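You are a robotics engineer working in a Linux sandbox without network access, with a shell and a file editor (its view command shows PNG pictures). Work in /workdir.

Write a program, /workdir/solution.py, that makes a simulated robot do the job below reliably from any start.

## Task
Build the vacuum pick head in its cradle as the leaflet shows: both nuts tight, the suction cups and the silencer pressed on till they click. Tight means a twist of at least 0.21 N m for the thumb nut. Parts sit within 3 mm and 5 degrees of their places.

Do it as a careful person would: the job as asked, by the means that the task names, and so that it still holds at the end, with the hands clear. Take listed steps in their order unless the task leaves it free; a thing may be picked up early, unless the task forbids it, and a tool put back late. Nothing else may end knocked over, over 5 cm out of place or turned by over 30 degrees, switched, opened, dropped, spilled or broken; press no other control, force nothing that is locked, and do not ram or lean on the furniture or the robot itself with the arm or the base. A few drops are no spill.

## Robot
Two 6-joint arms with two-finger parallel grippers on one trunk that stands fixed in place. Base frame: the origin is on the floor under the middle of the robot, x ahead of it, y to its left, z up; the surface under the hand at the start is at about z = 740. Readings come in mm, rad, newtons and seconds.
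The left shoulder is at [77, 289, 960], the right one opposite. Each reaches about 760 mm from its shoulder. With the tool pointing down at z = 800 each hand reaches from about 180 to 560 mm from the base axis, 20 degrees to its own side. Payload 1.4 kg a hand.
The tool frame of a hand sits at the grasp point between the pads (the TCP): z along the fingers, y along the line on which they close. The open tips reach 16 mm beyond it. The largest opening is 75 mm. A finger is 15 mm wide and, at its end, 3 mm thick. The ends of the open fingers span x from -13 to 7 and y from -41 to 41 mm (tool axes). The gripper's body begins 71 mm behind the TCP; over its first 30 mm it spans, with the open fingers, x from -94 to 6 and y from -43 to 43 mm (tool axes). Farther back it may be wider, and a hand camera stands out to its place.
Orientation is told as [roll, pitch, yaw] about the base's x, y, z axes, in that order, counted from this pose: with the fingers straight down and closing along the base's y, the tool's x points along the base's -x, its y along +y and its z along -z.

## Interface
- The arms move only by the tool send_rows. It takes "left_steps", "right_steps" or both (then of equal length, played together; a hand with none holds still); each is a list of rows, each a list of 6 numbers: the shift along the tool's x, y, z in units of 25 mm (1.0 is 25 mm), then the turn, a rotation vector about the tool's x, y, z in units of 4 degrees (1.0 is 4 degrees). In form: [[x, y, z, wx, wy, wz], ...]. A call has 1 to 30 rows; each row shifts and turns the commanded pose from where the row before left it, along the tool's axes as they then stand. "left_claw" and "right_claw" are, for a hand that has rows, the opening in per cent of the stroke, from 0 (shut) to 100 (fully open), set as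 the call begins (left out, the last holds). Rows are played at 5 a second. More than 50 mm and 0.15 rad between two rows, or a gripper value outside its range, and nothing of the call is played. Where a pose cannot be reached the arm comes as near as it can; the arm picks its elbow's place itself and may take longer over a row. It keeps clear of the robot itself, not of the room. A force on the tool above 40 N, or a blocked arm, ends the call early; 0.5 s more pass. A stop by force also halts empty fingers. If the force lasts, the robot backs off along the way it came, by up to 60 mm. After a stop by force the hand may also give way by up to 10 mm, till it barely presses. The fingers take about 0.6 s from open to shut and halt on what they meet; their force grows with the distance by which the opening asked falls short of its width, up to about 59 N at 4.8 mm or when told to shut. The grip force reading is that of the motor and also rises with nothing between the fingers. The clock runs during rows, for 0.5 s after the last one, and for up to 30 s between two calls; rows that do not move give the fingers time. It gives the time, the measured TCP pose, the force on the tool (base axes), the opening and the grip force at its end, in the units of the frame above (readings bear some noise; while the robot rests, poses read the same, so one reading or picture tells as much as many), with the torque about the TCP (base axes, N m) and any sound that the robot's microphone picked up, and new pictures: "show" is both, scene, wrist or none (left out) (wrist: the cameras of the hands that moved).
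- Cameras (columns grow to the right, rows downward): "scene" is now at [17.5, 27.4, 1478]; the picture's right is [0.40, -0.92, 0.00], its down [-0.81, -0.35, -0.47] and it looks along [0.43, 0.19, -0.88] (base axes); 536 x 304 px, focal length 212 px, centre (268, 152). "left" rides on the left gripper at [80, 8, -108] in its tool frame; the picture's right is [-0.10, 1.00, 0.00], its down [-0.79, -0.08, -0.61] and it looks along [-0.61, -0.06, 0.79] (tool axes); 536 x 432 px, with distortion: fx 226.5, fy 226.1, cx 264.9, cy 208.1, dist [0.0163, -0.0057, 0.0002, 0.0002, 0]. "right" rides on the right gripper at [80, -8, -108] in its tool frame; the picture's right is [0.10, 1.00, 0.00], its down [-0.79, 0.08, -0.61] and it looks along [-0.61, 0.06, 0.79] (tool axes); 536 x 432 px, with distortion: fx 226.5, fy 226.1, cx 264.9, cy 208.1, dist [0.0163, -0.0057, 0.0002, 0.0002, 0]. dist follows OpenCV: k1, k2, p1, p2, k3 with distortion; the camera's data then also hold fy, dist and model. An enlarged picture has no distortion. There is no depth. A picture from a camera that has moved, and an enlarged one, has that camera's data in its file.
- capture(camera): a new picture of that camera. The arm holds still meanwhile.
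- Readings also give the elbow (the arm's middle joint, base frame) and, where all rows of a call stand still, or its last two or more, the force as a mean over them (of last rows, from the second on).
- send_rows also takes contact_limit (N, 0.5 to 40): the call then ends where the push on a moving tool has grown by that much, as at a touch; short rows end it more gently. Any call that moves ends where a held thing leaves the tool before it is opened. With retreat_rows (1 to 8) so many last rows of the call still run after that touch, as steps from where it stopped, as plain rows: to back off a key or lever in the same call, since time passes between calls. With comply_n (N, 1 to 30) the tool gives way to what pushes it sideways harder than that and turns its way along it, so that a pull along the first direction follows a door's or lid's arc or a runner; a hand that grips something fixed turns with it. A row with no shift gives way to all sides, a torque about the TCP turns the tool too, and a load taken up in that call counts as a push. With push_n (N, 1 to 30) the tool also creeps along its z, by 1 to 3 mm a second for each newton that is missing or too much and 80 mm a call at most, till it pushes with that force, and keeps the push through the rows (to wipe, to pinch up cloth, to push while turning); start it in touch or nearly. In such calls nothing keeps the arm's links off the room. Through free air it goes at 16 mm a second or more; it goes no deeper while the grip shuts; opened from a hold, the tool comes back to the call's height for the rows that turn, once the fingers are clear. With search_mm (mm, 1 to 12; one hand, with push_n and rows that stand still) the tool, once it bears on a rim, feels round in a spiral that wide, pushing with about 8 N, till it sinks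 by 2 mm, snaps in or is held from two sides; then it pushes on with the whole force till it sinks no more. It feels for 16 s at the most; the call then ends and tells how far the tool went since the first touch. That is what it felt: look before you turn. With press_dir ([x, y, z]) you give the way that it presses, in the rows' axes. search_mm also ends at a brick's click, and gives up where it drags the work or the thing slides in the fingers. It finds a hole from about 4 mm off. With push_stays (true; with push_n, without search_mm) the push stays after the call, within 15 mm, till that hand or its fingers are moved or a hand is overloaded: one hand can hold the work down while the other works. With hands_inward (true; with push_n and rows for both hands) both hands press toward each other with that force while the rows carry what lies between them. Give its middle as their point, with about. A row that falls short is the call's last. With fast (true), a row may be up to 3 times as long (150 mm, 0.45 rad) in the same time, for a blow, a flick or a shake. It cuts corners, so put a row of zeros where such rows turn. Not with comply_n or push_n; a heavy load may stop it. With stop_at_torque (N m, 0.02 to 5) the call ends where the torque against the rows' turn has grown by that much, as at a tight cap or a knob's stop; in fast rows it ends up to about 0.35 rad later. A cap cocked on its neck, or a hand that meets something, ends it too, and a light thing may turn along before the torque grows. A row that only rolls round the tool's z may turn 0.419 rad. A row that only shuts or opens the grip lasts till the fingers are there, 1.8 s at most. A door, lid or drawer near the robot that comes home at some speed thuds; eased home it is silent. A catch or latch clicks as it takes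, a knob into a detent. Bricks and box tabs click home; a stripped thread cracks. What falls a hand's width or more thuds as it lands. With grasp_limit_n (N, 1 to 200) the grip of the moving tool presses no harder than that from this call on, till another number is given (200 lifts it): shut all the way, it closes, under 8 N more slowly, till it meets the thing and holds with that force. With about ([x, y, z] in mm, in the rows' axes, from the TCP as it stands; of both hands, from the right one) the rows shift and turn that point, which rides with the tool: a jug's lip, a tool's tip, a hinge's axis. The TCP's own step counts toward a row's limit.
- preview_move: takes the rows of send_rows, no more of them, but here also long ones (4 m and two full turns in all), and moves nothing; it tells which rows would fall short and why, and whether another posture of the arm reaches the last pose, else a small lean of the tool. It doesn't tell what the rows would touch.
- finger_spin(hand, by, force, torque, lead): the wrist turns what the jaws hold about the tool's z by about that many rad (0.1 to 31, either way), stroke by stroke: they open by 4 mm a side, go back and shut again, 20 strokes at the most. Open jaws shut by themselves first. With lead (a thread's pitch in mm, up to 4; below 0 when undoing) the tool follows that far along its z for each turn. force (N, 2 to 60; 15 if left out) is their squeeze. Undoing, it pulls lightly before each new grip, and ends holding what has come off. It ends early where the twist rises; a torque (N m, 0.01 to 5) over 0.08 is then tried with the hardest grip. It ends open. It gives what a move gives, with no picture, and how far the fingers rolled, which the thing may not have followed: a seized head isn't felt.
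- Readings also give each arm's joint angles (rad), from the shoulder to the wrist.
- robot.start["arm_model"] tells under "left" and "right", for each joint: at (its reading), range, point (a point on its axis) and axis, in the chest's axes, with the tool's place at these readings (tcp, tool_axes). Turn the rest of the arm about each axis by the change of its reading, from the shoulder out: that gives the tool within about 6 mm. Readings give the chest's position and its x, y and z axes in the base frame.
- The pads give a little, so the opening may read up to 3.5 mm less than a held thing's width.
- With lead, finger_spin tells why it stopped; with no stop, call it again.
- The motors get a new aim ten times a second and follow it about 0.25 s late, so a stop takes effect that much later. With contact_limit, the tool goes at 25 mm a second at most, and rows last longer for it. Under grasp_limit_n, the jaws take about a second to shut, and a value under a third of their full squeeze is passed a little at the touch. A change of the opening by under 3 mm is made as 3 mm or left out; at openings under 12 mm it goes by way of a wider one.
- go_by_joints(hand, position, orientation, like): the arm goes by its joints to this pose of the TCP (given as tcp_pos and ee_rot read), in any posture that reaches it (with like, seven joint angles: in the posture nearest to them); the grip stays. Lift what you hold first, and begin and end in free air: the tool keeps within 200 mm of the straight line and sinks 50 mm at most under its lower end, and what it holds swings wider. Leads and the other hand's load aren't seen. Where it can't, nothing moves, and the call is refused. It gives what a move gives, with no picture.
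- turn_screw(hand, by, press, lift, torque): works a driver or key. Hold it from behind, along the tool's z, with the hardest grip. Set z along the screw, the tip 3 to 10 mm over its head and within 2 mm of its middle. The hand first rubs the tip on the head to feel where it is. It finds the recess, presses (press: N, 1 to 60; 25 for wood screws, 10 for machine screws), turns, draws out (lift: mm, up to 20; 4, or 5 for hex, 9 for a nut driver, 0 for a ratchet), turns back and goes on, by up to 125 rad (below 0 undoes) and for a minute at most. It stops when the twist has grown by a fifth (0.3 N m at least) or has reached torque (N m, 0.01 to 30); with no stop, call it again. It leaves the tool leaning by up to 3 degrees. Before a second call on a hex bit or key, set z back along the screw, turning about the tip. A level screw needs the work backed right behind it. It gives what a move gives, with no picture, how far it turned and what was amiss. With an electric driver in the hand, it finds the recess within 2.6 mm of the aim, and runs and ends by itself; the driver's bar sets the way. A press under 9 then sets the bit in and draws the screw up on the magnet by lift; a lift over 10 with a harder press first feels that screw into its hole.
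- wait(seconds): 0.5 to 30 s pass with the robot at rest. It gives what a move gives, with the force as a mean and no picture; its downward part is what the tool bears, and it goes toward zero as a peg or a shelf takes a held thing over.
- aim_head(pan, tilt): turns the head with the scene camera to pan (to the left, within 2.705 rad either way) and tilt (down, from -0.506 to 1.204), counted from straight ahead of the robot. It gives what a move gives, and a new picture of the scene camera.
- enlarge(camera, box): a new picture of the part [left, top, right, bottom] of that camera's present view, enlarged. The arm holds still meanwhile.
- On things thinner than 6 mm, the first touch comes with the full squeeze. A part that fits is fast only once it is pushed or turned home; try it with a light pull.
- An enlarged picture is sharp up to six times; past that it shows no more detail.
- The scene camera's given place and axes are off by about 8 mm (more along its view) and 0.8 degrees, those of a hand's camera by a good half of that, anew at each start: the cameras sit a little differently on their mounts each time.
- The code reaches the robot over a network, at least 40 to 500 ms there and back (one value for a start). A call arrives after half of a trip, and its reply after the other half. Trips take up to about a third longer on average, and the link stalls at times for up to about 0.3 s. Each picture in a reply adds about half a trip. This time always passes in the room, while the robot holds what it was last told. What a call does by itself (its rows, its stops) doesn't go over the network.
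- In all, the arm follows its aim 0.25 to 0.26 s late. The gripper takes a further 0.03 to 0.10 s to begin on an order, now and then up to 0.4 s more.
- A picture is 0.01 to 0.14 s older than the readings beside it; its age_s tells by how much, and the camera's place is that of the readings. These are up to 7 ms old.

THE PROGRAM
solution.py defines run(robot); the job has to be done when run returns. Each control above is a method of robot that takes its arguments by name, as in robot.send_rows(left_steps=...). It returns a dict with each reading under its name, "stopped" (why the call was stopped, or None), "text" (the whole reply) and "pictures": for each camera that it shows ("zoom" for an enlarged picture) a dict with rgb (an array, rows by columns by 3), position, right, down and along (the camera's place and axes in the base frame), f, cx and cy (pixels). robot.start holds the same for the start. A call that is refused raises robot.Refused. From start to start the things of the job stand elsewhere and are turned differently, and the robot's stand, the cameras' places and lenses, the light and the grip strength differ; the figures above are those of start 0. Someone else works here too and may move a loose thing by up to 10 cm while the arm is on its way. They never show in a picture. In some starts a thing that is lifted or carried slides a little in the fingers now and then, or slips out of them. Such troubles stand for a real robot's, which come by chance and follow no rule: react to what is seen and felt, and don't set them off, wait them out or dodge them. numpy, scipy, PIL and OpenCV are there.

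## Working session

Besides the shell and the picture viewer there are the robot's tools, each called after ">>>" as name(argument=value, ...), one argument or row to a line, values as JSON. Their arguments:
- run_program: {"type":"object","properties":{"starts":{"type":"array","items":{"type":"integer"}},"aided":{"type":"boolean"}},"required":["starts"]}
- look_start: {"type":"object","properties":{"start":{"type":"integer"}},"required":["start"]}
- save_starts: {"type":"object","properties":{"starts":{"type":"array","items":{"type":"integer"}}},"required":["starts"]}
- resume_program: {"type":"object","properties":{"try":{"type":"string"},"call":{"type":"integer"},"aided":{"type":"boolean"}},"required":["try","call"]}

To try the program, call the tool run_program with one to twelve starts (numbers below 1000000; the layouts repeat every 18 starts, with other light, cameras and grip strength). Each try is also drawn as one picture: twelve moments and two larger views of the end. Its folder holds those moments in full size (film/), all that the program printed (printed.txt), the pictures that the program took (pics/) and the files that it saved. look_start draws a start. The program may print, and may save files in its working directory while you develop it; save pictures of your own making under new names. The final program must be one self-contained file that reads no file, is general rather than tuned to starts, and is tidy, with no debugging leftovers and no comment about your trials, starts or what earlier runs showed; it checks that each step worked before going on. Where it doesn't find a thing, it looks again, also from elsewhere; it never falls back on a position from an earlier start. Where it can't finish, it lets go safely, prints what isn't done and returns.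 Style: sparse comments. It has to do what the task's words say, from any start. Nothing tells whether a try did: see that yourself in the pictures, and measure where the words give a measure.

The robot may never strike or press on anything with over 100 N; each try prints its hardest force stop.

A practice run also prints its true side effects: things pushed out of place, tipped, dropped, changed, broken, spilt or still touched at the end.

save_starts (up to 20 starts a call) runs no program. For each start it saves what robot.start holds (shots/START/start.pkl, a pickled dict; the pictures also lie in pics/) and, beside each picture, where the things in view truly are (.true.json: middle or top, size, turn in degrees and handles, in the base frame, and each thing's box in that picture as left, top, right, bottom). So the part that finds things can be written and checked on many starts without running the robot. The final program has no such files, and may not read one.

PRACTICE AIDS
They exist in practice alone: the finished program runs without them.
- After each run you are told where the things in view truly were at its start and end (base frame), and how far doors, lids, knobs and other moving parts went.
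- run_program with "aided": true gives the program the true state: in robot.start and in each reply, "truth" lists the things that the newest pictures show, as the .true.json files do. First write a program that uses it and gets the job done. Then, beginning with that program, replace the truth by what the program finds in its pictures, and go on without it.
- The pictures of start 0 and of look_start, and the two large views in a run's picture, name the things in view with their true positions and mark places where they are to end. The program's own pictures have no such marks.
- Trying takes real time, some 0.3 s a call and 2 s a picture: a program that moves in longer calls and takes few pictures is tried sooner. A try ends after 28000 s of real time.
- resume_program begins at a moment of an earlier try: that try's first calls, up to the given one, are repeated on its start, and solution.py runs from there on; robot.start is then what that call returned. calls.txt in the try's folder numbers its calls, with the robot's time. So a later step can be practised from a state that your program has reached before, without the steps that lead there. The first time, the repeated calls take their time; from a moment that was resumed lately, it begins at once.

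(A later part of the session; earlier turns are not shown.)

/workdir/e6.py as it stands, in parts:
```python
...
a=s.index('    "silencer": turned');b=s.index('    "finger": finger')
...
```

```bash
cd /workdir; cat > rep.sh <<'E'
for d in runs/$1_start*; do echo "== ${d#*start} $(grep '^real' $d/printed.txt)"; awk '/^ *[0-9]+-[0-9]+/{split($1,a,"-");n=a[2]} /^[a-zS]/&&!/^real/{printf "%s:%s; ",n,$0} /Error|Traceback/{print}' $d/printed.txt | sed 's/the //g' | cut -c1-900; echo; done
E
sh rep.sh 025; for d in runs/025_start*; do grep TRIAL $d/printed.txt | awk -v s=${d#*start} '{if($2=="flat")printf "%s e%s",s,$3; printf "  %s %s %s%s",$2,$5,$6,(NF>7?" > "$(NF-2)" "$(NF-1):""); if($2=="roll")print ""}'; done | sed 's/\.00//g'
```

```text
== 73 real 6314 cpu 205
132:out of right arm's reach; 512:plate slipped out of fingers; 934:nut is not where it was; 

== 74 real 5185 cpu 288
841:nut is not where it was; 845:left arm was stopped: stopped in row 19 (left hand): arm was blocked; commanded pose is now measured one; 1081:cup did not click; 

== 75 real 5359 cpu 170
55:manifold slipped out of fingers; 519:plate slipped out of fingers; 

== 78 real 1349 cpu 211
121:no manifold was found; 169:no manifold was found; 217:no manifold was found; 265:no manifold was found; 313:no manifold was found; 361:no manifold was found; 409:no manifold was found; 457:no manifold was found; Traceback (most recent call last):

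== 80 real 4920 cpu 325
322:stem does not sit in its place; 

== 81 real 5314 cpu 302
300:cartridge does not sit in its place; 401:no cartridge was found; 501:no cartridge was found; 600:no cartridge was found; 646:cartridge was missed; 

== 83 real 6521 cpu 190
896:plate would not go in; 

== 84 real 2380 cpu 493
341:cartridge is not where it was; 362:cartridge was missed; 383:cartridge was missed; 404:cartridge was missed; 426:cartridge was missed; 450:cartridge was missed; 472:cartridge was missed; 494:cartridge was missed; Traceback (most recent call last):

== 86 real 1026 cpu 104
183:filter is not where it was; 206:filter is not where it was; 228:filter is not where it was; 249:filter is not where it was; 270:filter is not where it was; 293:filter is not where it was; 314:filter is not where it was; 336:filter is not where it was; Traceback (most recent call last):

== 89 real 4393 cpu 202
224:filter is not where it was; 

73 e[-0.0,0.0,0.0]  flat [16.0,17.3] 19.0 > 19.0 None  roll [26.9,26.7] 29.0 > [27.0,25.6] 29.0
73 e[-1.3,-1.0,0.1]  flat [25.5,28.8] 28.0 > [24.1,29.3] 28.0  roll [23.5,25.0] 26.0 > [21.8,19.0] 20.0
73 e[-3.5,-1.2,0.2]  flat [28.2,27.2] 29.0 > [28.1,27.1] 29.0  roll [25.2,26.0] 26.0 > [23.6,24.4] 26.0
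73 e[-0.6,-1.8,0.6]  flat [27.2,26.8] 29.0 > [27.5,26.3] 29.0  roll [24.4,23.8] 26.0 > [16.8,17.1] 18.0
73 e[-1.6,-0.6,-0.1]  flat [27.3,26.9] 29.0 > [27.2,27.7] 29.0  roll [27.2,24.9] 29.0 > [26.9,27.4] 29.0
74 e[-0.0,-0.0,-0.0]  flat [15.2,16.4] 16.0 > 16.0 None  roll [37.5,37.2] 38.0 > [39.2,25.4] 33.0
74 e[0.7,2.7,0.1]  flat [28.9,29.9] 29.0 > [28.7,29.6] 29.0  roll [37.0,36.4] 38.0 > [37.8,41.0] 38.0
74 e[-1.1,-0.3,-0.5]  flat [25.9,18.1] 22.0 > [16.2,14.3] 16.0  roll [37.3,37.0] 38.0 > [29.6,30.4] 29.0
74 e[-0.4,0.6,0.2]  flat [37.5,38.2] 38.0 > [35.0,35.7] 38.0  roll [21.4,20.9] 21.0 > 21.0 None
74 e[-1.1,0.3,0.3]  flat [27.2,32.2] 28.0 > [22.5,33.7] 27.0  roll [29.6,27.8] 28.0 > [30.0,27.0] 28.0
75 e[-0.0,-0.0,0.0]  flat [25.4,25.1] 26.0 > [11.3,12.8] 12.0  roll [23.3,25.8] 24.0 > [18.3,20.3] 19.0
75 e[-3.5,-1.2,0.2]  flat [29.9,29.3] 29.0 > [29.0,28.4] 29.0  roll [29.4,28.9] 28.0 > [22.0,22.1] 22.0
75 e[-0.6,-1.8,0.6]  flat [28.6,30.6] 28.0 > [28.3,30.8] 28.0  roll [21.7,26.8] 24.0 > [18.1,19.0] 17.0
75 e[-1.6,-0.6,-0.1]  flat [29.0,30.2] 28.0 > [28.1,31.4] 28.0  roll [20.1,22.6] 21.0 > 21.0 None
75 e[0.1,-0.4,-0.0]  flat [14.9,16.2] 16.0 > 16.0 None  roll [21.5,24.1] 23.0 > [19.1,17.9] 18.0
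80 e[-0.0,0.0,0.0]  flat [20.1,20.5] 18.0 > 18.0 None  roll [27.5,40.0] 35.0 > [31.2,28.4] 28.0
80 e[0.6,-0.5,-0.5]  flat [28.0,31.7] 28.0 > [27.7,31.7] 28.0  roll [24.7,36.1] 29.0 > [14.8,31.5] 24.0
80 e[-0.9,0.3,-0.4]  flat [30.6,30.1] 29.0 > [29.2,29.8] 29.0  roll [26.2,39.2] 33.0 > [11.6,32.9] 22.0
80 e[0.3,-0.6,-0.2]  flat [18.1,19.4] 18.0 > 18.0 None  roll [30.8,30.4] 29.0 > [20.3,30.4] 25.0
80 e[1.2,0.2,0.4]  flat [31.7,28.0] 28.0 > [31.2,26.9] 28.0  roll [20.3,23.6] 21.0 > [19.6,18.8] 19.0
81 e[-0.0,-0.0,0.0]  flat [22.0,21.4] 20.0 > 20.0 None  roll [19.6,20.6] 20.0 > 20.0 None
81 e[1.2,1.0,-0.2]  flat [20.8,20.0] 21.0 > 21.0 None  roll [24.5,22.7] 24.0 > [22.8,16.3] 19.0
81 e[0.3,1.2,-0.4]  flat [31.2,23.2] 27.0 > [25.5,9.2] 18.0  roll [25.1,23.9] 24.0 > [18.8,18.0] 18.0
81 e[-0.7,-1.4,0.2]  flat [26.6,28.2] 29.0 > [26.6,28.1] 29.0  roll [19.1,20.2] 20.0 > 20.0 None
81 e[-0.0,-1.0,0.2]  flat [28.3,29.4] 29.0 > [28.2,29.1] 29.0  roll [21.3,14.7] 18.0 > 18.0 None
83 e[-0.0,0.0,-0.0]  flat [15.2,11.0] 13.0 > 13.0 None  roll [29.6,28.3] 28.0 > [21.0,20.9] 20.0
83 e[-1.0,0.2,0.2]  flat [35.6,37.6] 38.0 > [35.1,37.9] 38.0  roll [26.2,25.9] 26.0 > [23.4,25.3] 24.0
83 e[-1.0,0.4,0.1]  flat [29.0,30.0] 29.0 > [28.0,29.5] 29.0  roll [26.5,28.8] 29.0 > [26.2,26.5] 25.0
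83 e[-1.4,1.7,0.3]  flat [28.4,38.6] 35.0 > [28.6,39.4] 35.0  roll [36.4,38.3] 38.0 > [39.1,39.1] 38.0
83 e[-0.9,-0.6,0.2]  flat [29.9,30.2] 29.0 > [28.6,30.3] 29.0  roll [28.8,30.2] 29.0 > [27.7,31.3] 28.0
89 e[-0.0,0.0,-0.0]  flat [18.7,18.2] 16.0 > 16.0 None  roll [25.4,24.6] 26.0 > [20.7,20.0] 20.0
89 e[-1.2,-0.4,-0.1]  flat [27.9,27.7] 29.0 > [27.8,27.4] 29.0  roll [23.5,22.7] 24.0 > [21.7,22.3] 22.0
89 e[-2.1,0.5,-0.7]  flat [31.4,33.1] 29.0 > [29.3,28.3] 29.0  roll [24.4,24.7] 26.0 > [19.6,18.7] 19.0
89 e[1.3,-0.4,0.3]  flat [25.4,30.2] 27.0 > [26.1,29.4] 28.0  roll [22.8,20.6] 21.0 > 21.0 None
89 e[-0.7,-0.9,0.2]  flat [28.5,24.7] 28.0 > [20.5,14.5] 19.0  roll [21.5,19.9] 21.0 > 21.0 None
```

```bash
cd /workdir && ls && wc -l src/*.py && cat exp.py && cat mk.sh && cat harness.py
```

```text
__pycache__
ba.py
base0.py
calls.py
crop.py
dev.py
dev0.py
e1.py
e2.py
e3.py
e4.py
e5.py
e6.py
e7.py
ed.py
exp.py
exp2.py
exp3.py
fake.py
fk.sh
harness.py
kin.py
lg.sh
lr.sh
mk.sh
mont.py
pics
prof.py
rep.sh
runs
shots
show.py
show2.sh
solution.py
src
start0
t1.py
t10.py
t11.py
t12.py
t13.py
t14.py
t14.sh
t15.py
t16.py
t2.py
t20.py
t21.py
t22.py
t23.py
t24.py
t25.py
t26.py
t27.py
t3.py
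t30.py
t31.py
t32.py
t33.py
t34.py
t35.py
t35.sh
t36.py
t37.py
t38.py
t39.py
t4.py
t40.py
t41.py
t42.py
t43.py
t5.py
t50.py
t51.py
t52.py
t53.py
t54.py
t55.py
t56.py
t57.py
t58.py
t59.py
t6.py
t60.py
t61.py
t62.py
t63.py
t64.py
t7.py
t8.py
t9.py
tmp
tr.py
tt.py
vis0.py
    98 src/a_geom.py
   226 src/b_shapes.py
   204 src/c_vision.py
   383 src/d_find.py
   270 src/e_arm.py
   161 src/f_bench.py
   154 src/g_find.py
   299 src/h_hand.py
   409 src/i_job.py
  2204 total
class Abort(Exception):pass
def true(name):
    for l in ROBOT[0].log[:-5:-1]:
        for t in l[2].get('truth') or []:
            if t['name']==name:return t
class Dev(Job):
    fails=0;tried=0
    def recover(s,g):
        s.fails+=1
        if s.fails>7 or now()>2100:raise Abort()
        return Job.recover(s,g)
    def enter(s,arm,goal,depth):
        if goal.kind=='plate' and not s.tried:
            s.tried=1
            for n in range(10):
                if n%2==0:e=s.chance.normal(0,[1.1,1.1,.3])*(n>1)
                g=goal.copy();g.move(goal.R@flat(e),about(UP,e[2]*DEG),goal.p)
                steps=(s.rolled_in if n%2 else s.straight_in)(arm,g,ZERO,depth);o=goal.local(arm.held.p)
                s.work(arm,g,steps+[steps[-1][:2]+(-1.5*UP,)]);s.sight(arm,goal);h1=s.ends(arm.held,goal)[:,2];t1=true('clamp plate');t2=h2=None
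                if h1.max()>23:
                    s.work(arm,g,s.twist_in(ZERO,depth,True));s.sight(arm,goal);h2=s.ends(arm.held,goal)[:,2];t2=true('clamp plate')
                print('TRIAL','roll' if n%2 else 'flat',short(e),short(o[:2]),short(h1),t1 and t1['centre'][2]-812,short(h2),t2 and t2['centre'][2]-812,now())
                s.back_off(arm,18);s.hover(arm,goal,(depth+17)*UP,tolerance=1.6)
        return Job.enter(s,arm,goal,depth)
def run(robot):
    traces();harness(robot,lambda r:Dev(r).build())
cat /workdir/src/*.py /workdir/harness.py /workdir/${1:-exp.py} > /workdir/solution.py; python -m py_compile /workdir/solution.py


import pickle,time,traceback,sys,io,base64,zlib
np.set_printoptions(suppress=True,linewidth=200,precision=2)
class Logged:
    def __init__(s,r):s.r=r;s.start=r.start;s.Refused=r.Refused;s.log=[None]
    def __getattr__(s,name):
        def call(**k):
            try:r=getattr(s.r,name)(**k)
            except s.Refused as e:s.log.append((name,k,str(e)));raise
            d=dict(r);d['pictures']={c:{a:b for a,b in p.items() if a!='rgb'} for c,p in (r.get('pictures') or {}).items()}
            s.log.append((name,k,d));return r
        return call
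class Pk(pickle.Pickler):
    def persistent_id(s,o):
        if isinstance(o,Logged):return 'robot'
        if type(o).__name__=='function' and '<' in o.__qualname__:return 'Cnp'
        if isinstance(o,np.ndarray) and o.size>100000:return 'Cnp'
        if isinstance(o,Shape):return 'S'+[k for k,v in SHAPES.items() if v is o][0]
        if isinstance(o,type) and globals().get(o.__name__) is o and o.__name__ not in('Rotation','ConvexHull'):return 'C'+o.__name__
def dumps(o):
    f=io.BytesIO();Pk(f).dump(o);return f.getvalue()
def loads(b,robot):
    u=pickle.Unpickler(io.BytesIO(b));u.persistent_load=lambda k:robot if k=='robot' else SHAPES[k[1:]] if k[0]=='S' else globals()[k[1:]]
    return u.load()
SNAPS=[];DEPTH=[0];ROBOT=[None];T0=time.time()
def short(x):
    if isinstance(x,(float,np.floating)):return f'{x:.2f}'
    if isinstance(x,(tuple,list)):return '('+' '.join(map(short,x[:6]))+')'
    if isinstance(x,Thing):return f'{x.kind}{x.p.round(1).tolist()}'.replace(' ','')+(f'/{np.degrees(np.arccos(min(1,x.axis[2]))):.1f}' if x.axis[2]<.9999 else '')
    if isinstance(x,Arm):return x.side[0].upper()
    if isinstance(x,View):return f'v{getattr(x,"score",0):.2f}'
    if isinstance(x,Grip):return f'g{x.pitch}'
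    if isinstance(x,np.ndarray):return str(x.round(1).tolist()).replace(' ','') if x.size<7 else 'R'
    return '' if x is None or isinstance(x,dict) else str(x)[:40]
def trace(cls,name,snap=False,extra=None):
    f=getattr(cls,name)
    def g(self,*a,**k):
        n=len(ROBOT[0].log);t=time.process_time()
        if snap and not any(isinstance(x,View) for x in a):SNAPS.append((name,n,dumps((self,a,k))))
        DEPTH[0]+=1;r='!'
        try:r=f(self,*a,**k);return r
        except Exception as e:r='!'+str(e);raise
        finally:
            DEPTH[0]-=1;t=time.process_time()-t
            try:x=extra(self,*a) if extra else ''
            except Exception:x='?'
            print(' '*DEPTH[0]+f'{n}-{len(ROBOT[0].log)-1}',name,short(a) if name not in('sight','work','reach','locate','inspect','examine','scan','check','seated','enter','feed','press','bring','fetch','register') else '','->',r if isinstance(r,str) else short(r),x,f'{t:.0f}s' if t>2 else '',flush=True)
    setattr(cls,name,g)
def text(k=-1):
    return ROBOT[0].log[k][2]['text']
def extra_text():
    return ' | '.join(l for l in text().split('\n') if not l.startswith(('right','left','chest','head','truth','t:','stops so')))[:400]
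def harness(robot,f):
    ROBOT[0]=r=Logged(robot)
    try:f(r)
    except Exception:traceback.print_exc(file=sys.stdout)
    pickle.dump((r.log,SNAPS),open('log.pkl','wb'));print('real',round(time.time()-T0),'cpu',round(time.process_time()));print(' '*3000)
def traces():
    for n in('locate','look','pick','bring','enter','feed','press','lay_bar','tighten','check','seated','put_down','next_move','fetch','attempt','search','scan','stayed','put_back','recover','survey','travel'):trace(Job,n,n!='survey',(lambda s,a,t:f'{t.match:.2f}') if n=='look' else (lambda s,*a:f't={now()}') if n in('attempt','survey') else None)
    trace(Job,'register',True,lambda s,g:short([s.work_seen[0].local(t.p)[:2] for t in s.work_seen[1:3]])+short([t.match for t in s.work_seen]))
    trace(Job,'examine',True,lambda s,*a:short(s.things[-3:]))
    trace(Job,'inspect',True,lambda s,a:f'{a.held.match:.2f} grip {short(a.grip[0])} {short(a.grip[1][:2,2]*57.3)}')
    trace(Job,'sight',True,lambda s,a,g,*_:f'off {short(g.local(a.held.p))} tilt {short(a.held.axis@g.R[:,:2]*57.3)} grip {short(a.grip[0])} {short(a.grip[1][:2,2]*57.3)}')
    trace(Job,'work',False,lambda s,a,g,*_:f'off {short(g.local(a.held.p))} F {short(a.force)} '+extra_text())
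    trace(Arm,'reach',False,lambda s,p,R,*a:short(s.pose()[0]-p))
    trace(Arm,'fingers',False,lambda s,*a:s.gap)
def now():return [l[2]['t'] for l in ROBOT[0].log[1:] if isinstance(l[2],dict) and 't' in l[2]][-1]
```

```bash
cd /workdir && cat src/a_geom.py src/b_shapes.py
```

```text
"""Builds the vacuum pick head in its cradle. Lengths are in mm, angles in rad."""
from itertools import islice

import cv2
import numpy as np
from scipy.linalg import block_diag
from scipy.spatial import ConvexHull
from scipy.spatial.transform import Rotation

EX, EY, UP = np.eye(3)
DOWNWARD = np.diag([-1.0, 1.0, -1.0])
DEG = np.pi / 180


# ---------------------------------------------------------------- geometry

def norm(v):
    return np.linalg.norm(v, axis=-1)


def unit(v):
    return v / (norm(v)[..., None] + 1e-12)


def turn(w):
    return Rotation.from_rotvec(w).as_matrix()


def about(axis, angle):
    return turn(np.multiply.outer(angle, axis))


def turn_of(R):
    return Rotation.from_matrix(R).as_rotvec()


def swing(a, b):
    """The shortest rotation that takes direction a to direction b."""
    w = np.cross(a, b)
    return turn(unit(w) * np.arctan2(norm(w), np.dot(a, b)))


def angle_between(a, b):
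    return np.arctan2(norm(np.cross(a, b)), np.sum(a * b, -1))


def heading(v):
    return np.arctan2(v[..., 1], v[..., 0])


def flat(v):
    return v * [1, 1, 0]


def lattice(*axes):
    return np.stack(np.meshgrid(*axes, indexing="ij"), -1).reshape(-1, len(axes))


class Kinematics:
    """Closed-form kinematics of one arm, for arrays of poses; the right arm mirrors the left."""
    BASE = np.array([60.0, 300.0, 960.0])
    WRIST = np.array([-44.0, 0.0, -166.3])
    REST = np.array([[1.0, 0, 0], [0, 0, -1], [0, 1, 0]])
    SHOULDER, UPPER, FORE, KINK, LINK = 20.0, 264.0, 252.24, -0.2402, 74.0
    JOINTS = [0, 1, 3, 4, 5, 6]

    def __init__(self, side, ranges):
        self.mirror = np.array([1.0, 1.0 if side == "left" else -1.0, 1.0])
        self.base = self.BASE * self.mirror
        self.low, self.high = np.array(ranges)[self.JOINTS].T

    def joints(self, p, R):
        p, R = p * self.mirror, R * np.outer(self.mirror, self.mirror)
        w = p + R @ self.WRIST - self.BASE
        q1 = -heading(w)
        A = about(UP, q1) @ R @ self.REST.T
        pitch = np.arctan2(A[..., 2, 1], -A[..., 0, 1]) + np.pi / 2
        r = norm(flat(w)) - self.SHOULDER - self.LINK * np.sin(pitch)
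        z = w[..., 2] - self.LINK * np.cos(pitch)
        c = (r * r + z * z - self.UPPER ** 2 - self.FORE ** 2) / (2 * self.UPPER * self.FORE)
        bend = np.arccos(np.clip(c, -1, 0.99))
        q2 = np.arctan2(r, z) - np.arctan2(self.FORE * np.sin(bend), self.UPPER + self.FORE * np.cos(bend))
        q3 = bend - self.KINK
        return np.stack([q1, q2, q3, pitch - q2 - q3, np.arccos(np.clip(A[..., 1, 1], -1, 1)),
                         np.arctan2(-A[..., 1, 0], A[..., 1, 2])], -1)

    def pose(self, q):
        q1, q2, q3, q4, q5, q6 = np.moveaxis(q, -1, 0)
        links = ((self.UPPER, q2), (self.FORE, q2 + q3 + self.KINK), (self.LINK, q2 + q3 + q4))
        r = self.SHOULDER + sum(length * np.sin(a) for length, a in links)
        z = sum(length * np.cos(a) for length, a in links)
        R = about(UP, -q1) @ about(EY, q2 + q3 + q4) @ about(EX, -q5) @ about(EY, q6) @ self.REST
        p = self.BASE + np.stack([r * np.cos(q1), -r * np.sin(q1), z], -1) - R @ self.WRIST
        return p * self.mirror, R * np.outer(self.mirror, self.mirror)

    def margin(self, q, bend=0.2):
        """How far a posture is from the joint limits and from an elbow stretched to this bend."""
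        return np.minimum(np.minimum(q - self.low, self.high - q).min(-1), (q[..., 2] + self.KINK - bend) / 2)


# ---------------------------------------------------------------- shapes

TABLE, MAT = 740.0, 746.0
PORTS, STUDS = (-76.0, -38.0, 38.0, 76.0), (-118.0, 118.0)
RACK_HOLES = [(-86, 7.5), (-43, 7.5), (0, 7.5), (43, 7.5), (86, 9.7)]


def box(lo, hi):
    return lattice(*zip(lo, hi)).astype(float)


def box_lines(v):
    return [(v[i], v[i + k]) for i in range(8) for k in (1, 2, 4) if not i & k]


def chain(points):
    return list(zip(points, points[1:]))


def loop(points, z):
    return chain([(x, y, z) for x, y in points + points[:1]])


def along(a, b, step):
    a, b = np.array(a, float), np.array(b, float)
    n = max(1, round(norm(b - a) / step))
    return a + (np.arange(n)[:, None] + 0.5) / n * (b - a), np.tile((b - a) / n, (n, 1))


def around(x, r, z, step):
    n = max(12, round(2 * np.pi * r / step))
    a = np.arange(n) * 2 * np.pi / n
    out = np.c_[np.cos(a), np.sin(a), 0 * a]
    return r * out + [x, 0, z], np.cross(UP, out) * 2 * np.pi * r / n


class Shape:
    """Convex solids and turned profiles (x, [(r, z), ...]), with the lines and rings that show on them."""

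    def __init__(self, solids=(), lines=(), lathes=(), rings=(), bores=(), step=2.07, fine=0.83, dome=None):
        self.solids, self.bores = [np.array(v, float) for v in solids], np.reshape(bores, (-1, 2))
        self.planes = [np.unique(ConvexHull(v).equations.round(6), axis=0) for v in self.solids]
        self.lathes = [(x, np.array(p, float)) for x, p in lathes]
        marks = [along(a, b, step) for a, b in lines] + [around(*ring, fine) for ring in rings]
        self.marks = [np.vstack([np.zeros((0, 3))] + [m[k] for m in marks]) for k in (0, 1)]
        self.dome = dome and around(0, *dome, fine)
        self.cones = np.array([(x, *a, *b) for x, p in self.lathes for a, b in chain(p) if b[1] > a[1]]).reshape(-1, 5)
        flanks = [np.hstack(along(c[:3], c[[0, 3, 4]], fine * 0.7)) for c in self.cones]
        self.flanks = np.vstack([np.zeros((0, 6))] + flanks)
        self.corners = np.vstack(self.solids + [around(x, r, z, 4)[0] for x, p in self.lathes for r, z in p])
        self.lo, self.hi = self.corners.min(0), self.corners.max(0)

    def edges(self, eye):
        """Points of the outline as seen from the eye, and the piece of outline that each stands for."""
        x, r, z, _, dr, dz = self.flanks.T
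        c = (r + dr * (eye[2] - z) / dz) / (np.hypot(eye[0] - x, eye[1]) + 1e-9)
        P, T = [self.marks[0]], [self.marks[1]]
        if self.dome:   # a rounded rim shows on its far side only
            P.append(self.dome[0])
            T.append(self.dome[1] * ((flat(self.dome[0]) * (eye - self.dome[0])).sum(1, keepdims=True) < 0))
        for side in (1, -1):
            a = np.arctan2(eye[1], eye[0] - x) + side * np.arccos(np.clip(c, -1, 1))
            P.append(np.c_[x + r * np.cos(a), r * np.sin(a), z])
            T.append(np.c_[dr * np.cos(a), dr * np.sin(a), dz] * (np.abs(c) < 0.97)[:, None])
        return np.vstack(P), np.vstack(T)

    def hides(self, P, eye):
        far = norm(eye - P)
        D = (eye - P) / far[:, None] + 1e-9
        a, b = (self.lo - P) / D, (self.hi - P) / D
        i = np.flatnonzero(np.minimum(np.maximum(a, b).min(1), far) > np.maximum(np.minimum(a, b).max(1), 0.3))
        hidden = np.zeros(len(P), bool)
        P, D = P[i], D[i]
        for planes in self.planes:
            rate = D @ planes[:, :3].T
            t = -(P @ planes[:, :3].T + planes[:, 3] + 0.1) / rate
            t = np.array([np.where(rate < 0, t, 0.6).max(1), np.where(rate > 0, t, 1e9).min(1)])
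            x, y, _ = np.moveaxis(P + t[..., None] * D, -1, 0)[..., None]
            hidden[i] |= (t[1] > t[0]) & ~(np.hypot(x - self.bores[:, 0], y) < self.bores[:, 1]).all(0).any(1)
        if len(self.cones):
            x, r0, z0, r1, z1 = self.cones.T
            (px, py, pz), (dx, dy, dz) = P.T[:, :, None], D.T[:, :, None]
            a, b, k = (z0 - pz) / dz, (z1 - pz) / dz, (r1 - r0) / (z1 - z0)
            t0, t1 = np.maximum(np.minimum(a, b), 0.3), np.maximum(a, b)
            r, dr, px = r0 - 0.05 + k * (pz - z0), k * dz, px - x
            A, B, C = dx * dx + dy * dy - dr * dr, px * dx + py * dy - r * dr, px * px + py * py - r * r
            for t in (t0, t1, np.clip(-B / A, t0, t1)):
                hidden[i] |= ((t1 > t0) & (A * t * t + 2 * B * t + C < 0)).any(1)
        return hidden

    def distance(self, P):
        d = [(P @ planes[:, :3].T + planes[:, 3]).max(-1) for planes in self.planes]
        for x, r0, z0, r1, z1 in self.cones:
            side = np.hypot(P[..., 0] - x, P[..., 1]) - max(r0, r1)
            d.append(np.maximum(side, np.maximum(z0 - P[..., 2], P[..., 2] - z1)))
        return np.min(d, 0)


def turned(profile, rings, bores=(), dome=None):
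    return Shape(lathes=[(0, profile)], rings=[(0, *profile[i]) for i in rings] + [(0, *b) for b in bores], dome=dome)


def slab(length, width, height, holes=(), rims=(1,), step=2.07):
    v = box((-length / 2, -width / 2, 0), (length / 2, width / 2, height))
    return Shape([v], box_lines(v), (), [(x, r, z * height) for x, r in holes for z in rims], holes, step)


def bored(centre, port, stud):
    return [(0, centre)] + [(x, port) for x in PORTS] + [(x, stud) for x in STUDS]


def cradle_shape(length=149.7, width=44.7, base=9.7, inner=100.3, outer=145.6, half=25.5, pocket=16.0, end=136.0,
                 floor=30.0, top=35.7):
    solids = [box((-length, -width, 0), (length, width, base))]
    lines = box_lines(solids[0])
    for s in (1, -1):
        a, b, e = s * inner, s * outer, s * end
        solids += [box((a, -half, 1), (b, half, floor)), box((e, -half, 1), (b, half, top)),
                   box((a, -half, 1), (b, -pocket, top)), box((a, pocket, 1), (b, half, top))]
        block = [(a, -half), (b, -half), (b, half), (a, half)]
        hollow = [(a, pocket), (e, pocket), (e, -pocket), (a, -pocket)]
        lines += loop(block + hollow, top) + loop(block, 10.2) + loop(hollow, floor)
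        lines += [((x, y, base), (x, y, top)) for x, y in block]
    return Shape(solids, lines)


def bar_shape(length=134.7, half=14.7, under=14.3, top=21.7, boss=24.7, foot=5.7, stud=3.9, crown=2.7, chamfer=1.5):
    v = box((-length, -half, under), (length, half, top))
    studs = [(x, [(stud, top), (stud, 72 - chamfer), (crown, 72)]) for x in STUDS]
    rings = [(0, boss, 0.3), (0, boss, foot)] + [(x, *ring) for x in STUDS for ring in ((stud, 22), (crown, 72))]
    return Shape([v], box_lines(v), studs + [(0, [(boss, 0), (boss, foot)])], rings)


def leaflet_shape(half=212.0, back=150.0, height=260.0):
    face = [(-half, 0, 0), (half, 0, 0), (half, back, height), (-half, back, height)]
    return Shape([face + [(-half, 190, 0), (half, 190, 0)]], chain(face + face[:1]), step=6.1)


def basket_shape(x=161.0, y=127.0, height=57.5):
    lines = []
    for z in (0, height):
        for s in (1, -1):
            lines += [((20 - x, s * y, z), (x - 20, s * y, z)), ((s * x, 20 - y, z), (s * x, y - 20, z))]
    return Shape([box((-x, -y, 0), (x, y, height))], lines, step=6.1)


def finger_shape():
    """The finger on the +y side, shut."""
    end = [(x, y, 16) for x in (6.0, -5.2) for y in (0, 2.9)]
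    knee = [(x, y, -10) for x in (7.4, -26.5) for y in (0, 6.8)]
    root = [(x, y, -35) for x in (7.4, -55) for y in (0, 24)]
    slide = [(x, y, z) for x in (7.4, -94) for y in (0, 33) for z in (-47, -72)]
    lines = [(end[1], knee[1]), (end[2], knee[2]), (end[0], knee[0]), (end[0], end[2]), (end[0], (6.0, 2.1, 16))]
    return Shape([end + knee, knee + root, root + slide], lines, step=0.43)


SHAPES = {
    "mat": slab(812, 329, MAT - TABLE, step=6.1),
    "rack": slab(212.5, 34.4, 6.5, RACK_HOLES),
    "leaflet": leaflet_shape(),
    "basket": basket_shape(),
    "cradle": cradle_shape(),
    "bar": bar_shape(),
    "manifold": slab(270, 44, 24, bored(9.25, 7.25, 4.5)),
    "plate": slab(270, 44, 8, bored(6.5, 5.6, 4.5), (0, 1)),
    "filter": turned([(5.8, 0), (7, 1.2), (7, 8.8), (5.8, 10)], (0, 1, 2, 3)),
    "stem": turned([(5.8, 0), (7, 1.2), (7, 10.5), (5, 10.5), (5, 39), (4.2, 40), (2.9, 40), (2.9, 46.6), (1.75, 49)],
                   (0, 1, 2, 5, 8)),
    "cartridge": turned([(7.8, 0), (9, 1.2), (9, 21.5), (6, 21.5), (6, 37), (5.2, 38), (2.9, 38), (2.9, 44.6), (1.75, 47)],
                        (0, 1, 2, 5, 8)),
    "nut": turned([(9, 0), (9, 4.8), (14.8, 4.8), (14.8, 16)], (0, 1, 2, 3), [(4.2, 0), (4.2, 16)]),
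    "silencer": turned([(8, 0), (8, 12.7), (7.4, 14.7), (8, 16.7), (8, 19), (7.4, 21), (8, 23), (7.93, 25.35), (7.1, 26)], (0,),
                       [(3.1, 0)], (7.92, 25.35)),
    "cup": turned([(7.35, 0), (7.35, 11.1), (9.8, 12.9), (6.8, 15.5), (9.8, 18), (6.8, 21), (10, 24.05), (9.37, 24.4)],
                  (0, 2, 4, 6, 7), [(3.1, 0)]),
    "finger": finger_shape(),
    "palm": Shape([box((-96, -52, -105), (8, 52, -50)), box((-105, -60, -200), (17, 60, -105))]),
    "camera": Shape([[(x, y, z) for x, z in ((72, -110), (96, -93), (116, -118), (92, -135)) for y in (-26, 26)],
                     box((0, -16, -122), (80, 16, -106))]),
    "limb": turned([(42, -35), (42, 295)], ()),
    "wrist": turned([(48, -40), (48, 120)], ()),
    "stand": Shape([box((-200, -525, 790), (163, 500, 857))] + [box((10, y - 50, 857), (110, y + 50, 950)) for y in (-300, 300)]),
}
LONG = ("cradle", "bar", "manifold", "plate")
SMALL = {"filter": 4, "stem": 4, "cartridge": 1, "nut": 2, "silencer": 1, "cup": 4}


class Thing:
    def __init__(self, kind, p, R=np.eye(3)):
        self.kind, self.shape, self.p, self.R = kind, SHAPES[kind], np.array(p, float), R
        self.match = 0.0
        self.seen = 0.0

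    def world(self, P):
        return np.asarray(P) @ self.R.T + self.p

    def local(self, P):
        return (P - self.p) @ self.R

    def move(self, shift, rotation, centre):
        self.p, self.R = centre + rotation @ (self.p - centre) + shift, rotation @ self.R

    def copy(self):
        return Thing(self.kind, self.p, self.R)

    @property
    def axis(self):
        return self.R[:, 2]

    @property
    def upright(self):
        return self.R[2, 2] > 0.97

    @property
    def corners(self):
        return self.world(self.shape.corners)

    @property
    def height(self):
        return self.shape.hi[2]

    @property
    def middle(self):
        return self.p + self.axis * self.height / 2
```

```bash
cd /workdir && cat src/c_vision.py
```

```text
# ---------------------------------------------------------------- fitting shapes to pictures

class View:
    def __init__(self, picture):
        self.rgb = np.ascontiguousarray(picture["rgb"], np.uint8)
        self.size = np.array(self.rgb.shape[1::-1])
        self.f = np.array([picture["f"], picture.get("fy", picture["f"])])
        self.centre = np.array([picture["cx"], picture["cy"]]) - 0.5
        self.k1, self.k2 = picture["dist"][:2] if picture.get("dist") is not None else (0.0, 0.0)
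        self.p = np.array(picture["position"], float)
        self.R = Rotation.from_matrix(np.array([picture[k] for k in ("right", "down", "along")]).T).as_matrix()
        self.blurred, self.screens = {}, []

    move = Thing.move

    def project(self, P):
        X = (P - self.p) @ self.R
        x = X[..., :2] / np.maximum(X[..., 2:], 1.0)
        if self.k1:
            r2 = np.minimum((x * x).sum(-1, keepdims=True), 3.0)
            x = x * (1 + r2 * (self.k1 + r2 * self.k2))
        return self.centre + self.f * x

    def ray(self, uv):
        x = x0 = (np.asarray(uv, float) - self.centre) / self.f
        for _ in range(3):
            r2 = np.minimum((x * x).sum(-1, keepdims=True), 3.0)
            x = x0 / (1 + r2 * (self.k1 + r2 * self.k2))
        return x @ self.R[:, :2].T + self.R[:, 2]

    def pixels(self):
        return np.stack(np.meshgrid(*map(np.arange, self.size)), -1)

    def at_height(self, uv, z):
        d = self.ray(uv)
        return self.p + d * (z - self.p[2]) / np.minimum(d[..., 2:], -1e-3)

    def scale(self, P):
        """Pixels per mm at P."""
        return self.f[0] / np.maximum((P - self.p) @ self.R[:, 2], 1.0)

    def shows(self, P, border=3):
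        uv = self.project(P)
        return ((uv > border) & (uv < self.size - 1 - border)).all(-1) & ((P - self.p) @ self.R[:, 2] > 25)

    def sample(self, uv, blur=0.7):
        blur = 0.7 * 1.5 ** round(np.log(max(blur, 0.7) / 0.7) / np.log(1.5))
        if blur not in self.blurred:
            self.blurred[blur] = cv2.GaussianBlur(self.rgb.astype(np.float32), (0, 0), blur)
        n = uv.size // 2
        at = np.zeros((n // 1024 + 1, 1024, 2), np.float32)
        at.reshape(-1, 2)[:n] = uv.reshape(-1, 2)
        values = cv2.remap(self.blurred[blur], at, None, cv2.INTER_LINEAR, borderMode=cv2.BORDER_REPLICATE)
        return values.reshape(-1, 3)[:n].reshape(uv.shape[:-1] + (3,))

    def edginess(self, uv, normal, blur):
        """0..1: how much the picture looks like an edge with this normal."""
        n = normal * max(blur, 0.8)
        across, lengthwise = (norm(self.sample(uv + d, blur) - self.sample(uv - d, blur)) for d in (n, n[..., ::-1] * [-1, 1]))
        return np.maximum(across - lengthwise, 0) / (across + lengthwise + 8)


def unhidden(view, P, blockers):
    i = np.flatnonzero(view.shows(P))
    for b in list(blockers) + view.screens:
        if len(i):
            i = i[~b.shape.hides(b.local(P[i]), b.local(view.p))]
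    return i


def outline(view, things, blockers, spacing=3.0):
    """Visible outline points, their tangents and their owners, a few pixels apart."""
    parts = []
    for k, t in enumerate(things):
        P, T = t.shape.edges(t.local(view.p))
        P, T = t.world(P), T @ t.R.T
        length = np.cumsum(norm(view.project(P + T / 2) - view.project(P - T / 2)) * view.shows(P))
        keep = np.diff(length // spacing, prepend=0) > 0
        parts.append((P[keep], T[keep], np.full(keep.sum(), k)))
    P, T, owner = (np.concatenate(a) for a in zip(*parts))
    i = unhidden(view, P, list(things) + [b for b in blockers if b not in things])
    return P[i], unit(T[i]), owner[i]


def normals(view, P, T):
    uv = view.project(P)
    return uv, unit(view.project(P + 0.1 * T) - uv)[..., ::-1] * [-1, 1]


def nearest_edges(view, uv, n, reach):
    """Offset along each normal to the likeliest edge, and that edge's strength."""
    step = max(0.5, reach / 8)
    s = np.arange(-round(reach / step) - 2, round(reach / step) + 3) * step
    at = uv[:, None] + s[:, None] * n[:, None]
    t = n[:, None, ::-1] * [-1, 1]
    v = sum(view.sample(at + k * t, step) for k in (-1.2, 0, 1.2)) / 3
    g = norm(v[:, 2:] - v[:, :-2])
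    a, b, c, s = g[:, :-2], g[:, 1:-1], g[:, 2:], s[2:-2]
    score = ((b >= a) & (b > c)) * b / (b + 10) * np.exp(-(s / reach) ** 2)
    at = np.arange(len(uv)), score.argmax(1)
    a, b, c = a[at], b[at], c[at]
    return s[at[1]] + step * np.clip(0.5 * (a - c) / np.minimum(a - 2 * b + c, -1e-6), -1, 1), b * (score[at] > 0)


def rate(view, P, T, moves, centre, blur, most=240):
    """How well an outline fits after each move (shift, turn about the centre); poor moves drop out early."""
    order = np.random.default_rng(0).permutation(len(P))[:most]
    score, alive = np.zeros(len(moves)), np.arange(len(moves))
    for n in (24, 80, most) if len(moves) > 500 else (most,):
        i = order[:n]
        score[:] = 0
        for part in np.array_split(alive, len(alive) * n // 200000 + 1):
            Q = turn(moves[part, 3:]).transpose(0, 2, 1)
            X = (P[i] - centre) @ Q + centre + moves[part, None, :3]
            score[part] = (view.edginess(*normals(view, X, T[i] @ Q), blur) * view.shows(X)).sum(1) / max(len(i), 1)
        alive = np.argsort(-score)[:max(200, len(alive) // 6)]
    return score


class Freedom:
    """Things (or views) that may move as one, and the spread of that move: three shifts, three turns."""

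    def __init__(self, members, centre, spread, axes=np.eye(3)):
        self.members, self.centre = members, np.array(centre, float)
        self.basis = np.kron(np.eye(2), axes) * np.array(spread, float)
        self.used = np.zeros(6)

    def apply(self, x):
        self.used += x
        m = self.basis @ x
        for member in self.members:
            member.move(m[:3], turn(m[3:]), self.centre)
        self.centre = self.centre + m[:3]


def refine(views, things, blockers, freedoms, reach=2.0, rounds=6):
    """Pulls outlines onto the edges within reach (mm); leaves each thing's share of matched outline in .match."""
    for fraction in np.geomspace(1, min(1.0, 0.5 / reach), rounds):
        rows, errors, weights, widths, owners, hits = [], [], [], [], [], []
        for view in views:
            P, T, owner = outline(view, things, blockers)
            if not len(P):
                continue
            uv, n = normals(view, P, T)
            scale = np.median(view.scale(P))
            L = np.clip(reach * fraction * scale, 2.0, 30.0)
            s, strength = nearest_edges(view, uv, n, L)
            g = np.stack([((view.project(P + 0.01 * e) - uv) * n).sum(1) * 100 for e in np.eye(3)], 1)
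            J = []
            for f in freedoms:
                sign = np.array([t in f.members for t in things], float)[owner] - (view in f.members)
                J.append(sign[:, None] * np.c_[g, np.cross(P - f.centre, g)] @ f.basis)
            sigma = np.hypot(0.6, 0.25 * scale)
            rows.append(np.hstack(J) / sigma)
            errors.append(s / sigma)
            weights.append(strength / (strength + 4) * (strength > 1.5))
            widths.append(np.full(len(s), 0.5 * L / sigma))
            owners.append(owner)
            hits.append(strength > 2)
        if not rows:
            for t in things:
                t.match = t.seen = 0.0
            return 0.0
        J, e, w0, width, owner, hit = (np.concatenate(a) for a in (rows, errors, weights, widths, owners, hits))
        used = np.concatenate([f.used for f in freedoms])
        x = np.zeros(len(used))
        for k in (2, 1.4, 1, 0.8, 0.7, 0.7):
            w = w0 / (1 + ((e - J @ x) / (k * width)) ** 2) ** 2
            x = np.linalg.solve(J.T @ (J * w[:, None]) + np.eye(len(x)), J.T @ (w * e) - used)
        for f, part in zip(freedoms, x.reshape(-1, 6)):
            f.apply(part)
    doubt = np.linalg.inv(J.T @ (J * w[:, None]) / 6 + np.eye(len(x)))
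    for k, f in enumerate(freedoms):
        f.doubt = f.basis @ doubt[6 * k:6 * k + 6, 6 * k:6 * k + 6] @ f.basis.T
    hit &= np.abs(e - J @ x) < 1.2
    for k, t in enumerate(things):
        t.seen = (owner == k).sum()
        t.match = hit[owner == k].sum() / max(t.seen, 8)
    return hit.mean()


def snap(view, things, blockers, freedom, ranges, step):
    """Tries a grid of moves (ranges: shifts in mm and turns along the freedom's axes) and takes the best."""
    P, T, _ = outline(view, things, blockers)
    if len(P) < 10:
        return 0.0
    lever = np.percentile(norm(P - freedom.centre), 80)
    steps = [step] * 3 + [1.5 * step / lever] * 3
    grid = lattice(*[np.arange(-round(r / s), round(r / s) + 1) * s for r, s in zip(ranges, steps)])
    axes = unit(freedom.basis.T)
    moves = grid @ axes
    score = rate(view, P, T, moves, freedom.centre, 0.55 * step * np.median(view.scale(P)))
    best = (score * (1 - 0.05 * ((grid / np.maximum(ranges, 1e-9)) ** 2).sum(1))).argmax()
    shift, Q = moves[best, :3], turn(moves[best, 3:])
    for member in freedom.members:
        if view in freedom.members:
            member.move(-shift, Q.T, freedom.centre + shift)
        else:
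            member.move(shift, Q, freedom.centre)
    if view not in freedom.members:
        freedom.centre = freedom.centre + shift
    return score[best]
```

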